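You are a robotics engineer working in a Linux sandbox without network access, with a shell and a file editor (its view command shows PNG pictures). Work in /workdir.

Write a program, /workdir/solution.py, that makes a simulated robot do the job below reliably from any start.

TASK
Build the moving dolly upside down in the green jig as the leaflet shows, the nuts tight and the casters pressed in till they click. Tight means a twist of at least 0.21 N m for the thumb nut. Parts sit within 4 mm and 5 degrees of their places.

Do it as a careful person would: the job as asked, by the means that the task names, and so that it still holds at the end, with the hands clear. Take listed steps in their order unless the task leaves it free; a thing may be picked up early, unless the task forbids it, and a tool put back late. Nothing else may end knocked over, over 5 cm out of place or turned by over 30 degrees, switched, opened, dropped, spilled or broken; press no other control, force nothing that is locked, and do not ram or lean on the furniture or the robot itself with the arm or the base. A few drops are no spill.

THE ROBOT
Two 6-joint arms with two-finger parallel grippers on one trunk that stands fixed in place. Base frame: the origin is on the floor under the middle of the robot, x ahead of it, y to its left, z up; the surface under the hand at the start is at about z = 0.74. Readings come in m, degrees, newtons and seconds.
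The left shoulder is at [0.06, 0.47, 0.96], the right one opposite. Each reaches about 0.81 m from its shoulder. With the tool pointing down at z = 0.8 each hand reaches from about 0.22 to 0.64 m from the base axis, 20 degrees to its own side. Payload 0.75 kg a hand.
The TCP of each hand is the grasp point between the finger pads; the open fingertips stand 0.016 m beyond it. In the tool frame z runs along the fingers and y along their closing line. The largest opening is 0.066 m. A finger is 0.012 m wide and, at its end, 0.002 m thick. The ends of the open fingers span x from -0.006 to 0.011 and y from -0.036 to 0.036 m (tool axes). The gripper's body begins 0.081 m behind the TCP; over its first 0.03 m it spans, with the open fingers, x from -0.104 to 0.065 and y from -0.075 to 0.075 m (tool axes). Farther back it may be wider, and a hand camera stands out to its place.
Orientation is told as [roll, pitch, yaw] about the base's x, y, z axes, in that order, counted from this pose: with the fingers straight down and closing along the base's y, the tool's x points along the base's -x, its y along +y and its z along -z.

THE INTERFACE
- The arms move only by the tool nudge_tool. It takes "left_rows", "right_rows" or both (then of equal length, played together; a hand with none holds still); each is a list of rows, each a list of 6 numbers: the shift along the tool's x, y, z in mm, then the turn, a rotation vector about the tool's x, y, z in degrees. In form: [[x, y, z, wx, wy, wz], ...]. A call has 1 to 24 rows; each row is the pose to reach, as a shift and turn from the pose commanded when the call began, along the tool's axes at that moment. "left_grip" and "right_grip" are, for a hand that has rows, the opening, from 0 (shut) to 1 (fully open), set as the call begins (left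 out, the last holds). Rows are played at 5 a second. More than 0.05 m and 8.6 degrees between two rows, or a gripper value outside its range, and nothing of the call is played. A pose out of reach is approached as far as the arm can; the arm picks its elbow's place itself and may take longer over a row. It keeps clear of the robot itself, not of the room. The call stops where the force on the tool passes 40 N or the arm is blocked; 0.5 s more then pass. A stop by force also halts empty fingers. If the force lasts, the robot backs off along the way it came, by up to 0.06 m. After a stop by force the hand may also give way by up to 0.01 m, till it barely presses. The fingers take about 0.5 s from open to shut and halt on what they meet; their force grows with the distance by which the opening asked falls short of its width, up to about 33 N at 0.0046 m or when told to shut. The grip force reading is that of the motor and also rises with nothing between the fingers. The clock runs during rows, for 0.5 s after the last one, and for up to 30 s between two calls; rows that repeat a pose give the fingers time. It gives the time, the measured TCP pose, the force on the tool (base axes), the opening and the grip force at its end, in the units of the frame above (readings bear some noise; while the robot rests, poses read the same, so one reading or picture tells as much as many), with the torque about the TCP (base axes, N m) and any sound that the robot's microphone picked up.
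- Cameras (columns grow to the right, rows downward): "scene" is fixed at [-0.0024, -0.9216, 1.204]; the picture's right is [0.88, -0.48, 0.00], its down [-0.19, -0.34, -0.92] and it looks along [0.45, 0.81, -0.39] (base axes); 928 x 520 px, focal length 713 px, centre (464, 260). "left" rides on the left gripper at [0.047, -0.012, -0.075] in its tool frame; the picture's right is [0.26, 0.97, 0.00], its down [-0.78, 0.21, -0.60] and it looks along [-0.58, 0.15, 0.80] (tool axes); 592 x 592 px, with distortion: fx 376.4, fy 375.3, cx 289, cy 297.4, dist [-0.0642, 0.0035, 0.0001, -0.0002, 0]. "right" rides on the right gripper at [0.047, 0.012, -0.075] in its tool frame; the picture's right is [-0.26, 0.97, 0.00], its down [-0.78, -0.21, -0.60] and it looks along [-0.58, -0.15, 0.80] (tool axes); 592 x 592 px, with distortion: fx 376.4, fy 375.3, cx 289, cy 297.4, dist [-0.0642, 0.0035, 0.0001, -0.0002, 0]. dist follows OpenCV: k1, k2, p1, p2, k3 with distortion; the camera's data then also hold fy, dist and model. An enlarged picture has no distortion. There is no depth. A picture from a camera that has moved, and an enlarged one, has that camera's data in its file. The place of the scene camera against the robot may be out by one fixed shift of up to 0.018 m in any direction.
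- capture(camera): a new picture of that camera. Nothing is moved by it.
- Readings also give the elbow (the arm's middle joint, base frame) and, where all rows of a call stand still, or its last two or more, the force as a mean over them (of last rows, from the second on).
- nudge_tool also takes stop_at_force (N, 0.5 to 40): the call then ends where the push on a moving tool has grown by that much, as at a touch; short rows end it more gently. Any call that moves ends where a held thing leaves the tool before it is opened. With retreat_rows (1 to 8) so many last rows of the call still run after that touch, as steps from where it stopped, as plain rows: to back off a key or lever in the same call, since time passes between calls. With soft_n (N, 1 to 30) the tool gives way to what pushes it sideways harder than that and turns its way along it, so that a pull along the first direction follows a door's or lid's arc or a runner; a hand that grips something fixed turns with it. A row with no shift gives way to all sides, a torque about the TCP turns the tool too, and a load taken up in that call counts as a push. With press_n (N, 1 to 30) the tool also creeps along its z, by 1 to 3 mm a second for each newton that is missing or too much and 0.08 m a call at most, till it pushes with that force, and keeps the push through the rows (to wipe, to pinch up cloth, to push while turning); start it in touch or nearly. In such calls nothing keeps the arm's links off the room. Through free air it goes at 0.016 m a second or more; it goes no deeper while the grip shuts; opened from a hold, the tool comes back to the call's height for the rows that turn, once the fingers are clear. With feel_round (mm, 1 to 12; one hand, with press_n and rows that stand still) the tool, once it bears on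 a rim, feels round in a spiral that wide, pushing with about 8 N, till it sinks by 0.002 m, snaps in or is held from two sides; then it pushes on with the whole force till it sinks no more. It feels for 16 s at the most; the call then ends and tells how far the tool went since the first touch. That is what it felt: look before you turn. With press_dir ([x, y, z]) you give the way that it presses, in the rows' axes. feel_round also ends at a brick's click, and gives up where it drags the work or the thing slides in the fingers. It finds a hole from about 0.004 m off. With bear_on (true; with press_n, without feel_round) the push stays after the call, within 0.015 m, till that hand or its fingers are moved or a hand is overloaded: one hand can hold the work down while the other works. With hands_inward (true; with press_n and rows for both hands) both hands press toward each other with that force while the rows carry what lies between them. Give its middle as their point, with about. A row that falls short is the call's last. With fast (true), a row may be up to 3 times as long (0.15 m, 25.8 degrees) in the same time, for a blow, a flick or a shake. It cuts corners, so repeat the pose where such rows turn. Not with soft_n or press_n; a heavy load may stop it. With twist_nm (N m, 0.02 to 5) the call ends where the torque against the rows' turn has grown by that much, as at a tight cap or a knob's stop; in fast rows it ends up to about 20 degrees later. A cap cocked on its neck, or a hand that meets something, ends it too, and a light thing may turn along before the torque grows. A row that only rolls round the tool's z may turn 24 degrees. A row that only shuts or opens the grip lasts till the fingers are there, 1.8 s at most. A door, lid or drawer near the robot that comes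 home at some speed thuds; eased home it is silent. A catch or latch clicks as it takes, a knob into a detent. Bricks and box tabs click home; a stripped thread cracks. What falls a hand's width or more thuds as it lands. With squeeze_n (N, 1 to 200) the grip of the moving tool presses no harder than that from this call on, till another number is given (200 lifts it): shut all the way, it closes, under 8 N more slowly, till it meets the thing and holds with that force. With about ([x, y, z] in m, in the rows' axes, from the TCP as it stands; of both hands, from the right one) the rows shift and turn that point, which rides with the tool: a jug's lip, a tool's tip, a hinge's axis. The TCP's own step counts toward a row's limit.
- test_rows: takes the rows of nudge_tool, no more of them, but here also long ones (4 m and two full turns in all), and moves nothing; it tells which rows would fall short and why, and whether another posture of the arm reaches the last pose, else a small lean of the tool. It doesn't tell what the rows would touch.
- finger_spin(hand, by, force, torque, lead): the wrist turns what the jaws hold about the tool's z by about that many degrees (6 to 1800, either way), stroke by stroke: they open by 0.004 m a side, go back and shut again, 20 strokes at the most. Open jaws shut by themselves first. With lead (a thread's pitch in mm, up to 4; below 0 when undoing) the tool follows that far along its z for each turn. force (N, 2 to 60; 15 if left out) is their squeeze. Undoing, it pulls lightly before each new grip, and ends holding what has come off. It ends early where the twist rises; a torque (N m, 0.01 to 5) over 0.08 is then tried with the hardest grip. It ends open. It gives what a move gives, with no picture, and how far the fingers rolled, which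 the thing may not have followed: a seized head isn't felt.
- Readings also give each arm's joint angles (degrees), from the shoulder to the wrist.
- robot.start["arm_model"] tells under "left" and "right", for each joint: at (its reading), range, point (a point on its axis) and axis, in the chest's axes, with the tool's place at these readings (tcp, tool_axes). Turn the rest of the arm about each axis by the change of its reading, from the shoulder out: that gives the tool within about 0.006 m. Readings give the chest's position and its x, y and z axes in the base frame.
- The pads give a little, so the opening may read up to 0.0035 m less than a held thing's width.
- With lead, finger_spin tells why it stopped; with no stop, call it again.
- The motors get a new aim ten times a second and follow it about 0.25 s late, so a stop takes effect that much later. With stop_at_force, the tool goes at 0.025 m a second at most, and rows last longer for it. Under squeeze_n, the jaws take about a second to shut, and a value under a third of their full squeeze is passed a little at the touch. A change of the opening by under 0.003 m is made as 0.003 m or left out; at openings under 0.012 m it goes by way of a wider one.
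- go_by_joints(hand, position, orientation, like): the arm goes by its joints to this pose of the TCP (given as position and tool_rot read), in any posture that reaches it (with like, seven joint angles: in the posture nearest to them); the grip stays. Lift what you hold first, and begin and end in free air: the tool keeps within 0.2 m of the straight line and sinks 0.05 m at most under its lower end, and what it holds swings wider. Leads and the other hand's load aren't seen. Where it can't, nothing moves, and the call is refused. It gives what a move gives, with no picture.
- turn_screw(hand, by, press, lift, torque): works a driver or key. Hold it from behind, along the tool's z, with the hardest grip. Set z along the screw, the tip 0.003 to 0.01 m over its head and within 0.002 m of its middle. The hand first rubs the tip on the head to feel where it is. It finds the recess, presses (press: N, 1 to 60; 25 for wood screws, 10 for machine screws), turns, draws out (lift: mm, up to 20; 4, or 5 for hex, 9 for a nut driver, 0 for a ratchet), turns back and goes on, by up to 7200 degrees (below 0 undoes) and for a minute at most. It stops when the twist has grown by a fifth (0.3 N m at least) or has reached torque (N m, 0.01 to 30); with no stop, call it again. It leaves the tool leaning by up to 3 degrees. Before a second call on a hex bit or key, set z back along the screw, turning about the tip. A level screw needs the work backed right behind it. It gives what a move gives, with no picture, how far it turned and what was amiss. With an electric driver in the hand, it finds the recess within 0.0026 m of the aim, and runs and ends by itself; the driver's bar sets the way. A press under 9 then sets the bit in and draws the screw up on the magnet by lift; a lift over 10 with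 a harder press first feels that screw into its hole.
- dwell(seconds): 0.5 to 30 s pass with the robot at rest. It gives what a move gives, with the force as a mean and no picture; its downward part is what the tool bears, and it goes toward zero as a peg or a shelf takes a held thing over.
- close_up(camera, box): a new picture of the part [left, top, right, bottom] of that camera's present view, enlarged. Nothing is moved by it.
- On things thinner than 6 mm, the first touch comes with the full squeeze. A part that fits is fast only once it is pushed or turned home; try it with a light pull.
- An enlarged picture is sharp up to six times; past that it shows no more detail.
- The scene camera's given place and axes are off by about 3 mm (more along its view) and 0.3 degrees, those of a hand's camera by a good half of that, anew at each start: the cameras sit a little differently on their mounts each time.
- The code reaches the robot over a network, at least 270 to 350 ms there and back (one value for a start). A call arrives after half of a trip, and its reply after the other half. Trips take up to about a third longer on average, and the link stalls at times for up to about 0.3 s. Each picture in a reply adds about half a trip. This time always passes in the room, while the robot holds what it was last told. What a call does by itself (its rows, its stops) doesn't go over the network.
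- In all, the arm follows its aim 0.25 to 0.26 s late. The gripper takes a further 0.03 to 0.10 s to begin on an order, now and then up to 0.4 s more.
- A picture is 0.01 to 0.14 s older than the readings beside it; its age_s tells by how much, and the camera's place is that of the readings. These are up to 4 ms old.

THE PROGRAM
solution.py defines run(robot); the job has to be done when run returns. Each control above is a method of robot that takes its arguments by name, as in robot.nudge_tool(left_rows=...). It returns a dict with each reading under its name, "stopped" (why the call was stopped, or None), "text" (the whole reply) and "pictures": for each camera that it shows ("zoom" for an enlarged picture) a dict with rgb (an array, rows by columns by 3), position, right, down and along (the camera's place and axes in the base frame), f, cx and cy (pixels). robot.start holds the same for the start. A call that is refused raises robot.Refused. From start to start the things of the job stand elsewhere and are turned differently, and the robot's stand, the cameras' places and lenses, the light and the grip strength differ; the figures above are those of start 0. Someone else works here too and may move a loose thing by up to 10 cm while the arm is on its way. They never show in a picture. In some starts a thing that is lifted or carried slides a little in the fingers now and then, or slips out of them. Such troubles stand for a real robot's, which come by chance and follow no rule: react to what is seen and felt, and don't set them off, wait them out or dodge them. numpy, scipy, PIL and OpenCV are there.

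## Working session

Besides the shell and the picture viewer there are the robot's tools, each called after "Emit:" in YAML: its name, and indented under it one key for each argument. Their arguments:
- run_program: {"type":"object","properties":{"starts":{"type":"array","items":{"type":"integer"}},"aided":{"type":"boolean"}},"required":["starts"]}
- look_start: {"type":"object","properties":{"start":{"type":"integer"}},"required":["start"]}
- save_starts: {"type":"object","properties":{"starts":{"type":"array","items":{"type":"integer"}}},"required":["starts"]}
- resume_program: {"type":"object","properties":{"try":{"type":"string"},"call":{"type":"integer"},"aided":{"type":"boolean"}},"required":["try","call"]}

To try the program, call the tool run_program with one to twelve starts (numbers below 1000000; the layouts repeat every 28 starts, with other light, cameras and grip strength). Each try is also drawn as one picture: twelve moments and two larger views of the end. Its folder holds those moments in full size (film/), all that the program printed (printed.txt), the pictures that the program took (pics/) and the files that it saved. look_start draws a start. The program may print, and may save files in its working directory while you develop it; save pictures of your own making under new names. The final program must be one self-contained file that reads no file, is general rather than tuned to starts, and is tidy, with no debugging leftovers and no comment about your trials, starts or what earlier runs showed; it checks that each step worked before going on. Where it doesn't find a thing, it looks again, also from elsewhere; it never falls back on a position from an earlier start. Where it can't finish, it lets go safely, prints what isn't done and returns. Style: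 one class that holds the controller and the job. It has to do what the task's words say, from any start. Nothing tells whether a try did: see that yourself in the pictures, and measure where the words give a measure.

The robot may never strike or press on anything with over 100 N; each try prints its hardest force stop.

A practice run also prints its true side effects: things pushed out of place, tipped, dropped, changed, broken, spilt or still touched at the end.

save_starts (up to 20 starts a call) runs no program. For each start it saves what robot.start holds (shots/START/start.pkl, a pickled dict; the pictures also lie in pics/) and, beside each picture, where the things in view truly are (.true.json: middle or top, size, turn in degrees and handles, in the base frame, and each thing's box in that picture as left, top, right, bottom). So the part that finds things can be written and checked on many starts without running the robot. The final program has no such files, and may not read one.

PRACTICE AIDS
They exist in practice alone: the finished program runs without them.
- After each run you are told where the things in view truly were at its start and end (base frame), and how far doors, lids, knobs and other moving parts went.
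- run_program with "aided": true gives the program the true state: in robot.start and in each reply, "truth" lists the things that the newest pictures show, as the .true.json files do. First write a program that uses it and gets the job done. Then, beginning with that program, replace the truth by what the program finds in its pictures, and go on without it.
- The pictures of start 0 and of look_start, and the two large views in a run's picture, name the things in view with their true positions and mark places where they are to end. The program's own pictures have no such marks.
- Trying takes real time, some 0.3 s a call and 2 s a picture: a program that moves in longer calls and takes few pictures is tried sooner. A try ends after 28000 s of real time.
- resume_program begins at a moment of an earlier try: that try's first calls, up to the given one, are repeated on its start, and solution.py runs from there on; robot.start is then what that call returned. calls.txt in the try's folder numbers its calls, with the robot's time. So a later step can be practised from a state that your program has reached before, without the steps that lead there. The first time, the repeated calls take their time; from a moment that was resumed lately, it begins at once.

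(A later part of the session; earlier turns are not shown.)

```bash
cd /workdir; cat dev/src/d_arm.py
```

```text
# ---------------------------------------------------------------- arms

UPPER_ARM, FOREARM, HAND = np.hypot(60, 300), 300.0, 199.7
CRANK = np.arctan2(60, 300)
TOOL_AXES = np.array([[0.0, 0, 1], [0, 1, 0], [-1, 0, 0]])
LOWEST = rad([-120, -80, 14, -130, 14, -166])
HIGHEST = rad([120, 68.5, 160, 130, 119, 166])
FRICTION = rad([0.27, 0.75, 0.48, 0.12, 0.1, 0.33])
STIFFNESS = 1000 * np.array([170, 170, 170, 22, 22, 22])


def forward(joints, longer=(0, 0)):
    """The tool's pose from the shoulder."""
    q = np.moveaxis(joints, -1, 0)
    out = (UPPER_ARM + longer[0]) * np.sin(q[1] + CRANK) + (FOREARM + longer[1]) * np.sin(q[1] + q[2])
    up = (UPPER_ARM + longer[0]) * np.cos(q[1] + CRANK) + (FOREARM + longer[1]) * np.cos(q[1] + q[2])
    axes = about(Z, q[0]) @ about(Y, q[1] + q[2] - np.pi / 2) @ about(X, q[3]) @ about(Y, q[4])
    axes = axes @ about(X, q[5]) @ TOOL_AXES
    return pose(np.stack([out * np.cos(q[0]), out * np.sin(q[0]), up], -1) + HAND * axes[..., 2], axes)


def backward(frame, longer=(0, 0)):
    """The joints for a pose from the shoulder, with the elbow up and the wrist bent forward."""
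    wrist = frame[..., :3, 3] - HAND * frame[..., :3, 2]
    upper, fore = UPPER_ARM + longer[0], FOREARM + longer[1]
    span = np.clip(norm(wrist, axis=-1), 20, upper + fore - 0.01)
    bearing = np.arctan2(wrist[..., 1], wrist[..., 0])
    slant = np.arctan2(norm(wrist[..., :2], axis=-1), wrist[..., 2])
    shoulder = slant - np.arccos((upper ** 2 + span ** 2 - fore ** 2) / (2 * upper * span)) - CRANK
    forearm = slant + np.arccos((fore ** 2 + span ** 2 - upper ** 2) / (2 * fore * span))
    rest = about(Y, np.pi / 2 - forearm) @ about(Z, -bearing) @ frame[..., :3, :3] @ TOOL_AXES.T
    return np.stack([bearing, shoulder, forearm - shoulder, np.arctan2(rest[..., 1, 0], -rest[..., 2, 0]),
                     np.arccos(np.clip(rest[..., 0, 0], -1, 1)),
                     np.arctan2(rest[..., 0, 1], rest[..., 0, 2])], -1)


def levers(joints):
    """How strongly the arm's weight pulls on each joint, from -1 to 1."""
    q = np.moveaxis(joints, -1, 0)
    level, slope = np.sin(q[1] + q[2]), -np.cos(q[1] + q[2])
    roll = -level * np.sin(q[3]) * np.sin(q[4])
    pitch = level * np.cos(q[3]) * np.cos(q[4]) - slope * np.sin(q[4])
    return np.stack([0 * level, (np.sin(q[1] + CRANK) + level) / 2, level, roll, pitch, 0 * level], -1)


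def sag(joints):
    return levers(joints) * rad([0, 1.3, 0.6, 0.55, 0.45, 0])


def strain(joints):
    """A cost for postures near the ends of the arm's reach; infinite beyond them."""
    margin = np.minimum(joints - LOWEST, HIGHEST - joints)
    cost = (np.maximum(0, 1 - margin / rad([10, 5, 42, 30, 12, 15])) ** 2 * [1, 1, 12, 2, 2, 1]).sum(-1)
    return np.where((margin > 0).all(-1), cost, np.inf)


# An arm's errors: place and turn of its shoulder, joint offsets, bending under its own weight,
# link lengths, and place and turn of its camera.
ERROR_SPREAD = np.r_[200, 200, 40, rad([0.4, 0.4, 20]), rad([0.01, 1, 1, 3, 3, 3]),
                     rad([0.01, 0.5, 0.5, 0.3, 0.3, 0.01]), 1, 1, 0.6, 0.6, 0.6, rad([0.2, 0.2, 0.2])]


def shoulder_frame(arm, errors):
    return moved(pose(arm.shoulder), errors[:6])


def camera_frame(arm, joints, errors=None):
    errors = arm.errors if errors is None else errors
    true = joints + errors[6:12] + errors[12:18] * levers(joints)
    return shoulder_frame(arm, errors) @ forward(true, errors[18:20]) @ moved(inverse(arm.fingers), errors[20:])


def tool_frame(arm, joints):
    """Where the fingers truly are when the joints read so."""
    return camera_frame(arm, joints) @ arm.fingers


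def joints_for(arm, frame):
    """What the joints read when the fingers truly are at this pose."""
    errors = arm.errors
    flange = inverse(shoulder_frame(arm, errors)) @ frame @ inverse(moved(inverse(arm.fingers), errors[20:]) @ arm.fingers)
    joints = backward(flange, errors[18:20]) - errors[6:12]
    return joints - errors[12:18] * levers(joints)


def pushing(arm, joints, force, point):
    """How far the joints must aim beyond a posture for a point on the tool to push with a force."""
    local = spot(inverse(tool_frame(arm, joints)), point)
    return force @ slopes(lambda q: spot(tool_frame(arm, q), local), joints, [1e-5] * 6) / STIFFNESS


def adjust(arm):
    """Fits the arm's errors to all its sightings of things whose place is known."""
    joints = np.array([s.joints for s in arm.sightings])
    relative = np.array([s.relative for s in arm.sightings])
    wanted = np.array([s.frame for s in arm.sightings])
    scales = np.array([s.scale for s in arm.sightings])

    def misses(errors):
        return (scales @ step_to(camera_frame(arm, joints, errors) @ relative, wanted)[..., None]).ravel()

    for _ in range(5):
        miss, rates = misses(arm.errors), slopes(misses, arm.errors, 1e-4 * ERROR_SPREAD)
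        weight = np.repeat(1 / (1 + (miss.reshape(-1, 6) ** 2).sum(1) / 30), 6)
        weight = np.maximum(weight, 1.0 if _ < 2 else 0.0)
        matrix = rates.T @ (rates * weight[:, None]) + np.diag(ERROR_SPREAD ** -2)
        arm.errors = arm.errors - np.linalg.solve(matrix, rates.T @ (weight * miss) + arm.errors / ERROR_SPREAD ** 2)
    arm.doubt = inverse(matrix)
    return np.sqrt((misses(arm.errors).reshape(-1, 6) ** 2).mean(1))


# ---------------------------------------------------------------- room

GAPS = (0, 1, 2, 4, 6, 9, 14, 20)


def relief(things):
    """The height of the things over each square millimetre of the table, widened by each gap."""
    height = np.zeros(CELLS, np.float32)
    for thing in things:
        for body in thing.form.bodies:
            corners = carry(thing.frame, body.corners)[:, :2] - CORNER
            low = np.clip(np.floor(corners.min(0)), 0, CELLS).astype(int)
            high = np.clip(np.ceil(corners.max(0)) + 1, 0, CELLS).astype(int)
            x, y = np.arange(low[0], high[0])[:, None] + CORNER[0], np.arange(low[1], high[1]) + CORNER[1]
            top = np.full((len(x), len(y)), np.inf, np.float32)
            bottom = -top
            for a, b, c, d in body.planes @ inverse(thing.frame):
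                level = -(a * x + b * y + d - 0.2) / (c if abs(c) > 1e-4 else 1e-4)
                top, bottom = (np.minimum(top, level), bottom) if c > -1e-4 else (top, np.maximum(bottom, level))
            patch = height[low[0]:high[0], low[1]:high[1]]
            patch[:] = np.maximum(patch, np.where(top >= bottom, top, 0))
    layers = [height.astype(np.float16)]
    for widen in np.diff(GAPS):
        height = cv2.dilate(height, cv2.getStructuringElement(cv2.MORPH_ELLIPSE, (2 * widen + 1,) * 2))
        layers.append(height.astype(np.float16))
    return np.stack(layers, -1)


def clearance(room, points):
    """About how far each point is from the relief, up to the widest gap; below zero inside it."""
    cell = np.clip(np.rint(points[..., :2] - CORNER), 0, np.array(CELLS) - 1).astype(int)
    over = points[..., 2:].astype(np.float32) - room[cell[..., 0], cell[..., 1]]
    gaps = np.float32(np.r_[0, GAPS[:-1]])
    distance = np.minimum(np.hypot(gaps, np.maximum(over, 0)).min(-1), GAPS[-1])
    return np.where(over[..., 0] < 0, over[..., 0], distance)


def hand_shape():
    """Points on the shut gripper, the way each moves as it opens, and the extra room each needs."""
    points, ways = [], []
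    for side in (-1, 1):
        blade = finger_blade(side, 0).edges
        fine, coarse = wire(blade, 4), wire(blade, 11)
        points += [fine[fine[:, 2] > -4], coarse[coarse[:, 2] <= -4], wire(finger_root(side, 0).edges, 24)]
        ways += [np.tile(side * Y / 2, (sum(map(len, points[-3:])), 1))]
    for body in (block(64, 152, -112, -81), block(26, 44, -96, -63, (58, 0)), block(84, 66, -165, -108, (-72, 0)),
                 block(56, 56, -235, -112)):
        points.append(np.r_[wire(body.edges, 26), skin(body, 34)[0]])
        ways.append(0 * points[-1])
    points = np.vstack(points)
    return points, np.vstack(ways), np.clip(-points[:, 2] / 20, 0, 4)


HAND_POINTS, HAND_WAYS, HAND_SPARE = hand_shape()


def hand_gap(room, tools, openings):
    """The least clearance of the gripper at each of some poses."""
    openings, gaps = np.broadcast_to(openings, len(tools)), [[]]
    for first in range(0, len(tools), 400):
        points = HAND_POINTS + HAND_WAYS * openings[first:first + 400, None, None]
        gaps.append((clearance(room, carry(tools[first:first + 400], points)) - HAND_SPARE).min(1))
    return np.concatenate(gaps)


def resting_height(room, form, frame):
    """The level on which a shape would rest if it were lowered, or None if it would not lie steady."""
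    points = carry(frame, np.r_[form.points, form.hull])
    cell = np.clip(np.rint(points[:, :2] - CORNER), 0, np.array(CELLS) - 1).astype(int)
    under, around = room[cell[:, 0], cell[:, 1], 0], room[cell[:, 0], cell[:, 1], 5]
    level = float(around.max())
    local = (points - points.mean(0)) @ frame[:3, :3] if form.size > 100 else points - points.mean(0)
    borne = local[under > level - 0.7, :2] / np.abs(local[:, :2]).max(0)
    steady = all((borne * sign > 0.45).all(1).any() for sign in ([1, 1], [1, -1], [-1, 1], [-1, -1]))
    return level if steady and (form.size > 100 or under.min() > level - 0.7) else None


def rests_of(kind):
    """The poses in which a kind can lie at the table's origin."""
    yaws = about(Z, rad(np.arange(0, 360, 15)))
    if kind == "caster":
        return np.concatenate([pose(lift * Z - yaws @ rest @ AXLE, yaws @ rest) for rest, lift in CASTER_RESTS])
    if kind == "nut":
        return np.r_[pose(NUT * Z, yaws), pose(13.85 * Z, yaws @ about(X, np.pi / 2))]
    return pose(-FORMS[kind].corners[:, 2].min() * Z, about(Z, rad([0, 90, 0, 90, 30, 60, 120, 150])))


# ---------------------------------------------------------------- grips

TIP = np.array([3.0, 0, 16])
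DOWN = np.diag([-1.0, 1, -1])


def grip_set(rows):
    """Grips from rows of (fingertips' middle, tool axes, width, cost, purpose) in a thing's own frame.

    A grip's purpose is to "fit" the thing, only to "turn" it over, or only to "shift" it as it lies.
    """
    tips, axes, widths, costs, purposes = (np.array(column) for column in zip(*rows))
    return SimpleNamespace(poses=pose(tips, axes) @ pose(-TIP), widths=1.0 * widths, costs=costs, purposes=purposes)


def leaning(lean, roll=0):
    return about(X, rad(roll)) @ about(Y, rad(lean)) @ DOWN


def bar_grips(widths, top, offsets, pinned=True):
    """Across a bar of these widths at the fingertips' three heights, by its faces where it has toppled, or by a pin."""
    rows = [([x, 0, z], leaning(lean, roll), width, (x / 25) ** 2 + (lean / 45) ** 2 + (roll / 7) ** 2 + (z - 7) ** 2 / 12 + 2 * (lean < -35), "fit")
            for x in offsets for z, width in zip((7, 11, 14), widths) for lean in range(-50, 51, 10)
            for roll in (-12, -6, 0, 6, 12) if z + width / 2 * np.sin(rad(abs(roll))) < top - 4]
    rows += [([x, widths[0] / 2 - 12, top / 2], about(X, -np.pi / 2) @ leaning(lean), top, (x / 25) ** 2 + (lean / 45) ** 2, "turn")
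             for x in (-40, 0, 40) for lean in range(-45, 46, 15)]
    rows += [([PITCH_X, 0, top + 10] + 4 * axes[:, 2], axes, 7.5, 14, "turn")
             for lean in (-45, -30, 30, 45) for axes in about(Z, rad(np.arange(0, 360, 30))) @ leaning(lean) if pinned]
    return grip_set(rows)


def rim_tip(lean, depth):
    """Where the fingertips are when they reach some depth past the middle of a disc."""
    return [-2 * np.cos(rad(lean)), 0, 0] + leaning(lean)[:, 2] * depth


def washer_grips():
    """By the rim: past it on a peg, or with the very tips where it lies flat."""
    rows = [(rim_tip(lean, 3), leaning(lean), 26, (lean / 25) ** 2, "fit") for lean in range(-50, 51, 5)]
    for lean in range(-30, 31, 10):
        along = leaning(lean)[:, 0]
        rows.append((4.8 * np.sign(along[2]) * along, leaning(lean), 26, 6 + (lean / 12) ** 2, "fit"))
    return grip_set(rows)


def nut_grips():
    """By the rim, from above or, to turn it over, from below."""
    rows = [(about(Z, rad(yaw)) @ rim_tip(lean, depth), about(Z, rad(yaw)) @ leaning(lean, roll), 27.7,
             (lean / 25) ** 2 + (roll / 7) ** 2 + (yaw / 9) ** 2 + (3 - depth) / 2, "fit")
            for lean in (-55, -48, -40, -30, -20, -10, 0, 10, 20, 30, 40, 48, 55)
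            for depth in (3, 0) for yaw in (0, -12, 12) for roll in (0, -12, 12)]
    flipped = np.array([1, -1, -1])
    return grip_set(rows + [(rim_tip(lean, 0) * flipped, leaning(lean) * flipped[:, None], 27.7, 1, "turn")
                            for lean in (-70, -60, -50, -40, -30, 0, 30, 40, 50, 60, 70)])


def caster_grips():
    """By the faces of the fork, by its edges, by the stem, or by the tread of the wheel."""
    rows = []
    for flip, flare in ((1, 0.36), (-1, 0.21)):
        flipped = np.array([flip, flip, 1])
        rows += [([4, 0, 17], leaning(lean) * flipped, 27, (lean / 30) ** 2 + 2 * (lean == 0) + (flip < 0), "fit" if abs(lean) < 35 else "turn")
                 for lean in range(-60, 61, 10)]
        for side in (-1, 1):
            lying = np.array([Z, side * X, side * Y]).T
            for lean in (-45, -30, -15, 0, 15, 30, 38, 45, 52):
                axes = leaning(lean)
                tip = [15.8, 0, 8.8] + 14 * axes[:, 2] + (4.8 + 14 * flare) * axes[:, 0] if lean > 10 else [6 - lean / 12, 0, -2]
                rows.append(([1.3, 0, 0] + lying @ tip, about(Y, rad(5.2)) @ lying @ axes * flipped, 35, (lean / 60) ** 2, "turn"))
            for lean, along in ((-40, 9), (-18, 9.5), (3 if flip < 0 else -5, 11)):
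                for axes in (lying @ leaning(lean, roll) for roll in (-46, -33, -18, 0, 18, 33, 46)):
                    rows.append((4 * unit(axes[:, 2] * [1, 1, 0]) - along * Z, axes * flipped, 9.2, 2, "turn"))
            rows += [(AXLE - 4 * side * Y, about(Y, rad(22 + yaw)) @ lying @ leaning(lean) * flipped, 50, 2 + (lean / 50) ** 2, "shift")
                     for yaw in (-44, -22, 0, 22, 44) for lean in (-45, -30, 0, 30, 45) if yaw + lean > -40 and (yaw < 40 or lean > -10)]
    return grip_set(rows)


GRIPS = {"slat": bar_grips((40, 40, 40), BAR, (-80, -60, -40, -20, 0, 20, 40, 60, 80)),
         "rail": bar_grips((56, 56, 52), BAR, (-50, -30, -15, 0, 15, 30, 50)),
         "board": bar_grips((50, 50), BOARD, (-50, -30, -15, 0, 15, 30, 50), pinned=False),
         "washer": washer_grips(), "nut": nut_grips(), "caster": caster_grips()}
SYMMETRY = {kind: pose(np.zeros(3), about(Z, np.arange(count) * 2 * np.pi / count))
            for kind, count in (("slat", 2), ("rail", 2), ("board", 2), ("washer", 24), ("nut", 10), ("caster", 1))}


SLIDES = pose(np.outer([-7, 7, -14, 14], X))


def slips(form):
    """Ways in which a shape may have swung or slid between the pads, in the tool frame."""
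    pad, angles = TIP - 4 * Z, np.array([6] if form.size > 100 else [8, 16, 30, 45, 60])
    return np.r_[pose(pad, about(Y, rad(np.r_[angles, -angles]))) @ pose(-pad), pose([7 * X, -7 * X, 6 * Z, -6 * Z])]


def efforts(arm, room, frames, poses, widths, axial=False, lenient=False):
    """For each frame of a thing and each grip, how awkward it is for an arm; infinite if impossible.

    The hand must also be able to rise from there and, if axial, to draw back along its fingers.
    """
    tools = frames[:, None] @ poses
    slant = np.degrees(np.arccos(np.clip(-tools[..., 2, 2], -1, 1)))
    wrist = spot(tools, (-HAND - 60) * Z) - arm.shoulder - arm.errors[:3]
    likely = (slant < 68 + 10 * lenient) & (np.abs(tools[..., 2, 1]) < 0.75 + 0.1 * lenient)
    likely &= (wrist[..., 0] > 150) | (wrist[..., 2] > 0) | lenient
    cost, limit = np.where(likely, np.maximum(slant - 50, 0) / 5, np.inf), 14 + 16 * lenient
    exits = [] if lenient else [shifted(tools, 45 * Z)] + [tools @ pose(-70 * Z)] * axial
    for weight, there in zip((1, 0.2, 0.2), [tools] + exits):
        if (cost < limit).any():
            cost[cost < limit] += weight * strain(joints_for(arm, there[cost < limit]))
    likely = cost < limit
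    gaps = hand_gap(room, tools[likely], np.broadcast_to(np.minimum(widths + 7, 66), cost.shape)[likely])
    cost[likely] += np.where(gaps > 0.5 - 2.5 * lenient, np.maximum(5 - gaps, 0) ** 2 / 3, np.inf)
    return np.where(likely, cost, np.inf)



# ---------------------------------------------------------------- finding guides by touch

def feet_of(kind):
    """The points with which a kind meets its guides."""
    return np.outer([-1, 1], 100 * X) if FORMS[kind].size > 100 else FORMS[kind].corners[:, 2].min() * Z[None]


class Search:
    """A cloud of guesses (x, y, yaw) at where some guides truly are, from where they were seen."""

    def __init__(self, kind, dice):
        self.ends, self.lengthwise = feet_of(kind)[:, 0], kind in ("rail", "slat")
        spread = (1.6, 0.8, 0.3) if self.lengthwise else (1.1, 1.1, 0.3) if kind in ("board", "caster") else (0.8, 0.8, 0)
        cloud = dice.standard_normal((600, 3)) * np.exp(0.35 * dice.standard_normal((600, 1))) * spread
        self.cloud = np.clip(np.r_[cloud, -cloud], -4.5, 4.5) * [1, 1, rad(1) * self.ends.any()]
        self.weights = np.ones(len(self.cloud))

    def places(self, shifts):
        return shifts[..., None, :2] + shifts[..., None, 2:] * np.outer(self.ends, [0, 1])

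    def chances(self, places):
        """For each guess and each foot set down this far from its seen place, the chance that it goes in."""
        miss = places[..., None, :, :] - self.places(self.cloud)
        if self.lengthwise:
            miss[..., 0] = np.maximum(miss[..., 0] * np.sign(self.ends), 0)
        return 0.5 + 0.5 * np.tanh((1.4 - norm(miss, axis=-1)) / 0.5)

    def aim(self):
        """The shift that most likely gets all feet in."""
        shifts = np.r_[np.zeros((1, 3)), self.cloud[:400] * [0.9, 0.9, 0.6]]
        return shifts[(self.chances(self.places(shifts)).prod(-1) @ self.weights).argmax()]

    def failed(self, feet):
        """Learns from a try; of two feet, a much lower one has probably gone in."""
        chances, high, low = self.chances(feet[:, :2]), feet[:, 2].argmax(), feet[:, 2].argmin()
        if feet[high, 2] > feet[low, 2] + 2:
            self.weights *= (1.1 - chances[:, high]) * (0.3 + chances[:, low])
        else:
            self.weights *= (1.15 - chances.prod(1)) * (2 - chances).prod(1)
        self.weights /= self.weights.max()
```

```bash
cd /workdir; sed -n 1,400p dev/src/e_class.py
```

```text
COUNTS = {"board": 2, "rack": 1, "rail": 2, "slat": 1, "holder": 1, "caster": 4, "nut": 4, "washer": 4}
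PITCH, NOSE, SEATED = 1.25, 5.2, JIG_TOP + BAR + BOARD + 2 + NUT
DROP = 8.0
TOURS = {"right": ((150, 0), (-120, -120), (-110, -340), (50, -380), (200, -400), (350, -380), (220, -250), (60, -230)),
         "left": ((-130, 100), (-90, 250), (110, 250), (110, 430), (-90, 430))}


def among(thing, things):
    return any(thing is other for other in things)


class Trouble(Exception):
    """A step did not go as planned."""


class Stuck(Trouble):
    """No arm can get at a thing."""


class Lost(Trouble):
    """A thing is nowhere to be seen."""


class Builder:
    """Drives both arms and builds the dolly."""

    def __init__(self, robot):
        self.robot = robot
        self.reading = robot.start
        self.dice = np.random.default_rng(0)
        self.things, self.rooms, self.waiting = [], [], ()
        self.arms = [self.new_arm("right", -1), self.new_arm("left", 1)]
        self.right, self.left = self.arms

    def note(self, *words):
        pass

    # ------------------------------------------------------------ readings and motion

    def new_arm(self, name, side):
        start = self.robot.start
        base = 1000 * (np.array(start["arm_model"][name]["point"][1]) + start["chest position"])
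        arm = SimpleNamespace(name=name, side=side, base=base, shoulder=base - [450, 0, 740],
                              errors=np.zeros(len(ERROR_SPREAD)), doubt=np.diag(ERROR_SPREAD ** 2),
                              sightings=[], sent=None, way=np.zeros(6), trim=np.zeros(6), held=None, aim=None,
                              table=np.log([135, 115, 100]))
        arm.mount = inverse(pose(base) @ forward(self.joints(arm))) @ camera_reading(start["pictures"][name])
        arm.fingers = inverse(arm.mount)
        return arm

    def call(self, control, **arguments):
        try:
            reply = getattr(self.robot, control)(**arguments)
        except self.robot.Refused as refusal:
            raise Trouble(f"{control} was refused: {refusal}") from refusal
        if "left_position" in reply:
            self.reading = reply
        return reply

    def joints(self, arm):
        """The arm's joints, from their own readings and from the finer reading of the tool."""
        coarse = rad(self.reading[arm.name + "_joint angles"])[[0, 1, 3, 4, 5, 6]]
        coarse[[0, 3, 5]] *= -arm.side
        axes = Rotation.from_euler("xyz", self.reading[arm.name + "_tool_rot"], degrees=True).as_matrix()
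        tool = pose(1000 * np.array(self.reading[arm.name + "_position"]) - arm.base, axes * [-1, 1, -1])

        def miss(joints):
            return step_to(forward(joints), tool) / np.r_[[0.12] * 3, rad([0.04] * 3)]

        rates = slopes(miss, coarse, [1e-5] * 6)
        return coarse - np.linalg.solve(rates.T @ rates + np.eye(6) / rad(0.15) ** 2, rates.T @ miss(coarse))

    def tool(self, arm):
        return tool_frame(arm, self.joints(arm))

    def opening(self, arm):
        return 1000 * self.reading[arm.name + "_width"]

    def anchor(self, arm):
        """Tells the arm outright to stay where it is, so that its command is known again."""
        joints = self.joints(arm)
        arm.sent = joints - sag(joints)
        frame, like = forward(arm.sent), np.degrees(arm.sent)
        like[[0, 3, 5]] *= -arm.side
        angles = Rotation.from_matrix(frame[:3, :3] * [-1, 1, -1]).as_euler("xyz", degrees=True)
        self.call("go_by_joints", hand=arm.name, position=((frame[:3, 3] + arm.base) / 1000).tolist(),
                  orientation=angles.tolist(), like=np.insert(like, 2, 0).tolist())

    def send(self, arm, commands, grip=None, **options):
        """Plays joint commands as rows. Returns the last reply."""
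        if grip is not None:
            options[arm.name + "_grip"] = float(np.clip(grip / 66, 0, 1))
        rows = []
        for command in commands:
            last = rows[-1] if rows else arm.sent
            step = step_to(forward(command), forward(last))
            parts = int(max(norm(step[:3]) / 46, norm(step[3:]) / rad(24 if options.get("fast") else 8))) + 1
            rows += list(np.linspace(last, command, parts + 1)[1:])
        for first in range(0, len(rows), 24):
            batch = np.array(rows[first:first + 24])
            relative = inverse(forward(arm.sent)) @ forward(batch)
            options[arm.name + "_rows"] = np.c_[relative[:, :3, 3], np.degrees(turn_vector(relative[:, :3, :3]))].tolist()
            reply = self.call("nudge_tool", **options)
            arm.sent = batch[-1]
            if reply["stopped"] or "out of reach" in reply["text"]:
                self.anchor(arm)
                if "twist_nm" in options:
                    break
                raise Trouble(f"the {arm.name} arm was stopped: {reply['stopped'] or 'out of reach'}")
        return reply

    def play(self, arm, path, grip=None, pause=0, rest=1, lead=0.8, **options):
        """Moves through postures, leading each joint by its sag and friction."""
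        commands, extreme = [], self.joints(arm)
        for joints in path:
            change = joints - extreme
            onward = (change * arm.way > 0) | (np.abs(change) > rad(0.05))
            arm.way, extreme = np.where(onward, np.sign(change), arm.way), np.where(onward, joints, extreme)
            commands.append(joints - sag(joints) + lead * FRICTION * arm.way + arm.trim)
        commands, arm.aim = np.clip(commands, LOWEST, HIGHEST + rad(2)), path[-1]
        return self.send(arm, [arm.sent] * pause + list(commands) + [commands[-1]] * rest, grip, **options)

    def glide(self, arm, frame, stride=8.0, grip=None, **options):
        """Moves the tool along a straight line."""
        start = self.tool(arm)
        step = step_to(frame, start)
        count = int(max(norm(step[:3]), 200 * norm(step[3:])) / stride) + 1
        frames = moved(start, np.arange(1, count + 1)[:, None] / count * step)
        return self.play(arm, joints_for(arm, frames), grip, **options)

    def ramp(self, arm, tool, pivot, opening, up=Z):
        """A way down to a pose on which the hand also swings a little about a point.

        The swing keeps all large joints sliding, so that their friction cannot deflect that point.
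        Returns the postures as a function of heights and of a step to the side.
        """
        def frames(swings, heights, aside):
            return moved(moved(pose(pivot), aside), np.concatenate(np.broadcast_arrays(
                heights[:, None] * up, np.clip(heights, 0, 20)[:, None] * swings), -1)) @ pose(-pivot) @ tool

        swings = rad(0.22) * circle(1, 0, sides=12)
        start, end = (frames(swings, np.array([height]), np.zeros(6)) for height in (18.0, 0.0))
        change = np.abs(joints_for(arm, start) - joints_for(arm, end))[:, :3] / rad([0.9, 1.8, 1.8])
        cost = strain(joints_for(arm, start)) / 4 - 3 * np.minimum(change, 1.3).min(1) - np.minimum(hand_gap(self.room(), start, opening), 4)
        return lambda heights, aside=np.zeros(6): joints_for(arm, frames(swings[cost.argmin()], np.array(heights, float), aside))

    def follow(self, arm, path, gain=0.8, **options):
        """Plays a path that ends in free air and learns how far the arm falls short."""
        self.play(arm, path, **options)
        self.note("follow", step_to(self.tool(arm), tool_frame(arm, path[-1])))
        arm.trim = arm.trim + gain * (path[-1] - self.joints(arm))

    def room(self, *without):
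        """The relief of all that stands on the table."""
        things = [thing for thing in self.things if not among(thing, without + tuple(arm.held for arm in self.arms))]
        key = [(id(thing), thing.frame.tobytes()) for thing in things]
        self.rooms = [entry for entry in self.rooms if entry[0] != key][-1:] + [
            next((entry for entry in self.rooms if entry[0] == key), None) or (key, relief(things))]
        return self.rooms[-1][1]

    def gaps(self, arm, tools, opening):
        """The clearance of the hand, and of what it holds, at each pose."""
        room = self.room()
        gaps = hand_gap(room, tools, opening)
        if arm.held:
            gaps = np.minimum(gaps, clearance(room, carry(tools @ arm.inside, arm.held.form.hull)).min(1))
        return gaps

    def go(self, arm, goal, grip=None):
        """Moves to a posture by a way that clears the room."""
        start, opening = self.joints(arm), max(grip or 0, self.opening(arm))
        count = int(np.abs(goal - start).max() / rad(2)) + 3
        line = tool_frame(arm, np.linspace(start, goal, count))
        points = HAND_POINTS + opening * HAND_WAYS
        if arm.held:
            points = np.r_[points, carry(arm.inside, arm.held.form.hull)]
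        lowest = carry(line, points)[..., 2].min(1)
        inward = unit((arm.shoulder + arm.errors[:3] - line[:, :3, 3]) * [1, 1, 0])
        bulge = np.sin(np.linspace(0, np.pi, count))[:, None].clip(0) ** 0.5 * inward
        wanted = min(15, self.gaps(arm, line[[0, -1]], opening).min() - 1)
        best = -np.inf, None
        for floor, pull in ((0, 0), (45, 0), (75, 0), (75, 60), (105, 0), (105, 70), (145, 0), (145, 70), (145, 140), (210, 120)):
            high = shifted(line, np.maximum(floor - lowest, 0)[:, None] * Z + pull * bulge)
            way = np.r_[[start], np.clip(joints_for(arm, high), LOWEST, HIGHEST), [goal]]
            fine = self.paced(arm, way, 7)
            gaps = self.gaps(arm, tool_frame(arm, fine), opening)
            spare = (gaps - np.minimum(15, wanted + 2 * np.minimum(np.arange(len(fine)), np.arange(len(fine))[::-1]))).min()
            if spare > best[0] + 1:
                best = spare, way, gaps.min()
            if spare >= 0:
                break
        if best[2] < min(wanted, 2):
            raise Trouble(f"the {arm.name} arm has no clear way")
        arm.trim = np.zeros(6)
        self.play(arm, self.paced(arm, best[1], 28 if arm.held else 38), grip)

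    @staticmethod
    def paced(arm, way, stride):
        """Postures along a way, a row apart, starting and ending gently."""
        frames = tool_frame(arm, way)
        steps = step_to(frames[1:], frames[:-1])
        effort = np.maximum(norm(steps[:, :3], axis=1), 290 * norm(steps[:, 3:], axis=1))
        effort = np.maximum(effort, 200 * np.abs(np.diff(way, axis=0)).max(1)) + 1e-6
        done = np.r_[0, np.cumsum(effort)]
        speed = np.ones(int(done[-1] / stride) + 2)
        speed[[0, -1]] = 0.5
        marks = np.cumsum(speed) / speed.sum() * done[-1]
        return np.stack([np.interp(marks, done, column) for column in way.T], 1)

    # ------------------------------------------------------------ looking

    def look(self, arm):
        picture = self.call("capture", camera=arm.name)["pictures"][arm.name]
        view = develop(picture)
        view.joints, view.opening, view.arm = self.joints(arm), self.opening(arm), arm.name
        self.mount_view(arm, view)
        colour = table_colour(view)
        view.table = arm.table = arm.table if colour is None else colour
        return view

    def mount_view(self, arm, view):
        """Gives a view its place and masks the fingers and the leaflet."""
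        bodies = [part(side, view.opening) for part in (finger_blade, finger_root) for side in (-1, 1)]
        margin = 3 if arm.sightings else 14
        view.blind = view.outside | silhouette(seen_from(view, inverse(arm.fingers)), [b.corners for b in bodies], margin)
        view.frame = camera_frame(arm, view.joints)
        view.backdrop = silhouette(view, [carry(thing.frame, thing.form.corners) for thing in self.all("leaflet")], 0)

    def vantage(self, arm, target, distance, along=-Z, roll=None):
        """A posture, clear of everything, from which the camera shows the target between the fingertips and the top."""
        count, along = 2000, unit(np.asarray(along, float))
        sight = unit(along + 0.5 * self.dice.standard_normal((count, 3)) * self.dice.random((count, 1)))
        farther = 1 + 0.6 * self.dice.random(count) ** 3
        axes = about(sight, self.dice.uniform(-np.pi, np.pi, count)) @ swing(unit(np.array([0, -0.33, 1])), sight)
        tools = pose(target - distance * farther[:, None] * sight, axes) @ arm.fingers
        joints = joints_for(arm, tools)
        cost = strain(joints) + 12 * (1 - sight @ along) + 5 * farther + 0.3 * np.abs(joints - self.joints(arm)).max(1)
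        if roll is not None:
            cost += 2 * (joints[:, 5] - roll) ** 2
        for group in np.array_split(np.argsort(cost), 10):
            good = group[(self.gaps(arm, tools[group], 66) > 15) & (cost[group] < 40)]
            if len(good):
                return joints[good[0]]
        raise Trouble(f"the {arm.name} arm cannot get a view")

    def view_of(self, arm, target, distance, along=-Z, roll=None):
        self.go(arm, self.vantage(arm, np.asarray(target, float), distance, along, roll), None if arm.held else 66)
        return self.look(arm)

    def park(self, arm):
        rest = rad([10 * arm.side, -35, 125, 0, 85, 0])
        if np.abs(self.joints(arm) - rest).max() > rad(5):
            self.go(arm, rest)

    def use(self, arm):
        """Gets the other arm out of the way."""
        self.park(self.left if arm is self.right else self.right)

    def sight_jig(self, arm, view):
        """Finds the jig in a view and corrects the arm's errors by it. Returns whether it did."""
        def apparent(errors):
            return step_to(view.frame @ inverse(camera_frame(arm, view.joints, errors)), np.eye(4))

        rates = slopes(apparent, arm.errors, 1e-4 * ERROR_SPREAD)
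        spread = rates @ arm.doubt @ rates.T + loose(1.5, 1.5, 0.2, 0.2)
        frame = np.eye(4)
        if np.trace(spread[:3, :3]) > 30:
            frame = search(JIG, frame, [view], spread, colour_maps(JIG, [view]), rounds=14, count=240)
        found = fit(JIG, frame, [view], spread, prior=np.eye(4), reaches=(14, 9, 5, 3), slack=0)
        self.note("jig", found.quality, found.count, step_to(frame, np.eye(4)), step_to(found.frame, np.eye(4)))
        if found.quality < 0.45 or found.count < 150:
            return False
        noise = inverse(found.information / 3 + 1e-3 * inverse(spread)) + loose(0.3, 0.3, 0.05, 0.05)
        arm.sightings.append(SimpleNamespace(joints=view.joints, relative=inverse(view.frame) @ found.frame,
                                             frame=np.eye(4), scale=np.linalg.cholesky(inverse(noise)).T))
        self.note("adjust", adjust(arm))
        return True

    def sight_fingers(self, arm, views):
        """Finds where the fingers are from the camera: they alone stay dark in all views."""
        blades = shape([finger_blade(side, views[0].opening) for side in (-1, 1)], 20)
        blades.edges = blades.edges[blades.edges[:, [2, 5]].max(1) > 0]
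        view = seen_from(views[0], arm.mount)
        view.tone, view.blind = np.minimum(np.max([v.tone for v in views], 0), 175), view.outside
        found = fit(blades, np.eye(4), [view], loose(2, 2, 0.1, 0.1), reaches=(28, 16, 8, 4), slack=0)
        self.note("fingers", found.quality, found.frame)
        arm.fingers = inverse(arm.mount) @ found.frame
        adjust(arm)

    def calibrate(self, arm):
        """Looks at the jig from many postures to learn the arm's errors. Returns the views."""
        self.use(arm)
        views = []
        for x, y, distance, lean, roll in ((0, 20, 400, (0.3, 0), 0), (0, 0, 330, (0.1, 0.3), 50), (0, 40, 260, (0.5, 0.3), -60),
                                           (-30, 80, 240, (0.3, -0.3), -130), (0, 0, 300, (0, 0), 140), (40, 60, 220, (0.1, 0.5), 90),
                                           (-40, 60, 230, (0.7, 0.7), 0), (0, -60, 260, (-0.2, 0.6), -100)):
            along = [lean[0], -arm.side * lean[1], -1]
            views.append(self.view_of(arm, [x, y * arm.side, 0], distance, along, rad(roll) * arm.side))
            self.sight_jig(arm, views[-1])
        if len(arm.sightings) < 5:
            raise Trouble(f"the {arm.name} camera does not find the jig")
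        self.sight_fingers(arm, views)
        for view in views:
            self.mount_view(arm, view)
        return views

    # ------------------------------------------------------------ finding things

    def add(self, kind, frame, form=None, score=1.0):
        self.things.append(SimpleNamespace(kind=kind, form=form or FORMS[kind], frame=frame, home=None, score=score, setbacks=0))
        return self.things[-1]

    def all(self, kind):
        return [thing for thing in self.things if thing.kind == kind]

    def forget(self, thing):
        self.things = [other for other in self.things if other is not thing]

    def visible(self, *without):
        """The things that can hide others."""
        return [thing for thing in self.things if thing.kind in FORMS and thing.kind != "leaflet" and not among(thing, without)]

    def known(self, *without):
        return self.visible(*without) + self.all("leaflet")

    def survey(self):
        """Finds everything on the table, but for washers, which other parts may hide."""
        self.take_stock(self.first_views())
        for kind in [kind for kind in GRIPS if kind != "washer"]:
            for thing in self.all(kind):
                if thing.score < 0.5:
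                    with suppress(Lost):
                        self.relocate(thing)
            with suppress(Lost):
                while len(self.all(kind)) < COUNTS[kind]:
                    self.discover(kind)

    def first_views(self):
        """Calibrates both arms and looks over the table, keeping high above it."""
        unknown = self.add("unknown", np.eye(4), shape([block(720, 1200, 0, 75, (70, 0)), solid(
            [[x, y, z] for y in (-300, 300) for x, z in ((190, 0), (335, 290), (460, 290), (460, 0))])], 200))
        self.add("neighbour", np.eye(4), shape([block(800, 120, 0, 90, (70, 600)), block(800, 60, 0, 200, (70, 640))], 200))
        self.add("jig", np.eye(4)).home = np.eye(4)
        for arm in self.arms:
            self.anchor(arm)
        views = self.calibrate(self.right)
        self.add("pedestal", pose(self.right.shoulder + self.right.errors[:3]), shape([block(220, 2000, -300, -35)], 200))
        views.append(self.view_of(self.right, [280, -40, 90], 400, [1, 0.2, -0.8]))
        views += self.tour(self.right, 320)
        between = pose(self.left.base - self.right.base)
        self.left.errors[:6] = step_to(shoulder_frame(self.right, self.right.errors) @ between, pose(self.left.shoulder))
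        self.left.doubt[:6, :6] = loose(20, 15, 0.5, 2)
        views += self.calibrate(self.left)[:4] + self.tour(self.left, 340)
        self.forget(unknown)
        return views

    def take_stock(self, views):
        """Finds the leaflet, the table's edges, the fixtures and the parts in some views."""
        leaflet = find_leaflet(views)
        self.note("leaflet", leaflet.frame, leaflet.quality)
        self.add("leaflet", leaflet.frame)
        for view in views:
            self.mount_view(self.left if view.arm == "left" else self.right, view)
        self.table = table_top(views) & (self.room(*self.visible())[::PLAN_STEP, ::PLAN_STEP, 0] <= 0)
        self.area = cv2.dilate(np.uint8(self.table), np.ones((7, 7), np.uint8)) > 0
        for kind, count in COUNTS.items():
            for found in sightings(kind, views, self.area, (0,), self.known(), count)[:count]:
                if found.score > (SURE if kind in GRIPS else 0.25) and plausible(FORMS[kind], found.frame, self.known()):
                    self.add(kind, found.frame, score=found.score)
                    self.note(kind, found.frame, found.score)
        for rack in self.all("rack"):
            rack.home = rack.frame
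        for kind in GRIPS:
            while len(self.all(kind)) < COUNTS[kind]:
                found = self.seek(kind, views, self.area, self.known())
                if found.score < (SURE if kind == "washer" else 0.25):
                    break
                self.add(kind, found.frame, score=found.score)
                self.note(kind, found.frame, found.score)

    def tour(self, arm, distance):
        """Views of an arm's side of the table."""
        self.use(arm)
        return [self.view_of(arm, [x, y, 0], distance) for x, y in TOURS[arm.name]]

    def views_around(self, centre, distance, spread):
        """Three views of a place, by the arm on its side of the table."""
        arm = self.left if centre[1] > 110 else self.right
        self.use(arm)
        views = []
        for k in range(3):
            way = about(Z, 2.1 * k + self.dice.uniform(0, 0.7)) @ X
            target = np.clip(centre + spread * way, [-170, -440, 0], [380, 450, 50])
            views.append(self.view_of(arm, target, distance, 0.35 * way - Z, rad(80 * k - 80)))
        return views

    def near(self, thing, views):
        """The best match of a thing near its pose; a nut or an upright caster may have turned any way."""
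        spread, others = loose(2, 2, 4, 10) if thing.form.size < 100 else loose(4, 2, 2, 2), self.known(thing)
        turns = TWISTS if thing.kind == "nut" else SYMMETRY["washer"][:24 if thing.kind == "caster" and thing.frame[2, 2] > 0.9 else 1]
```

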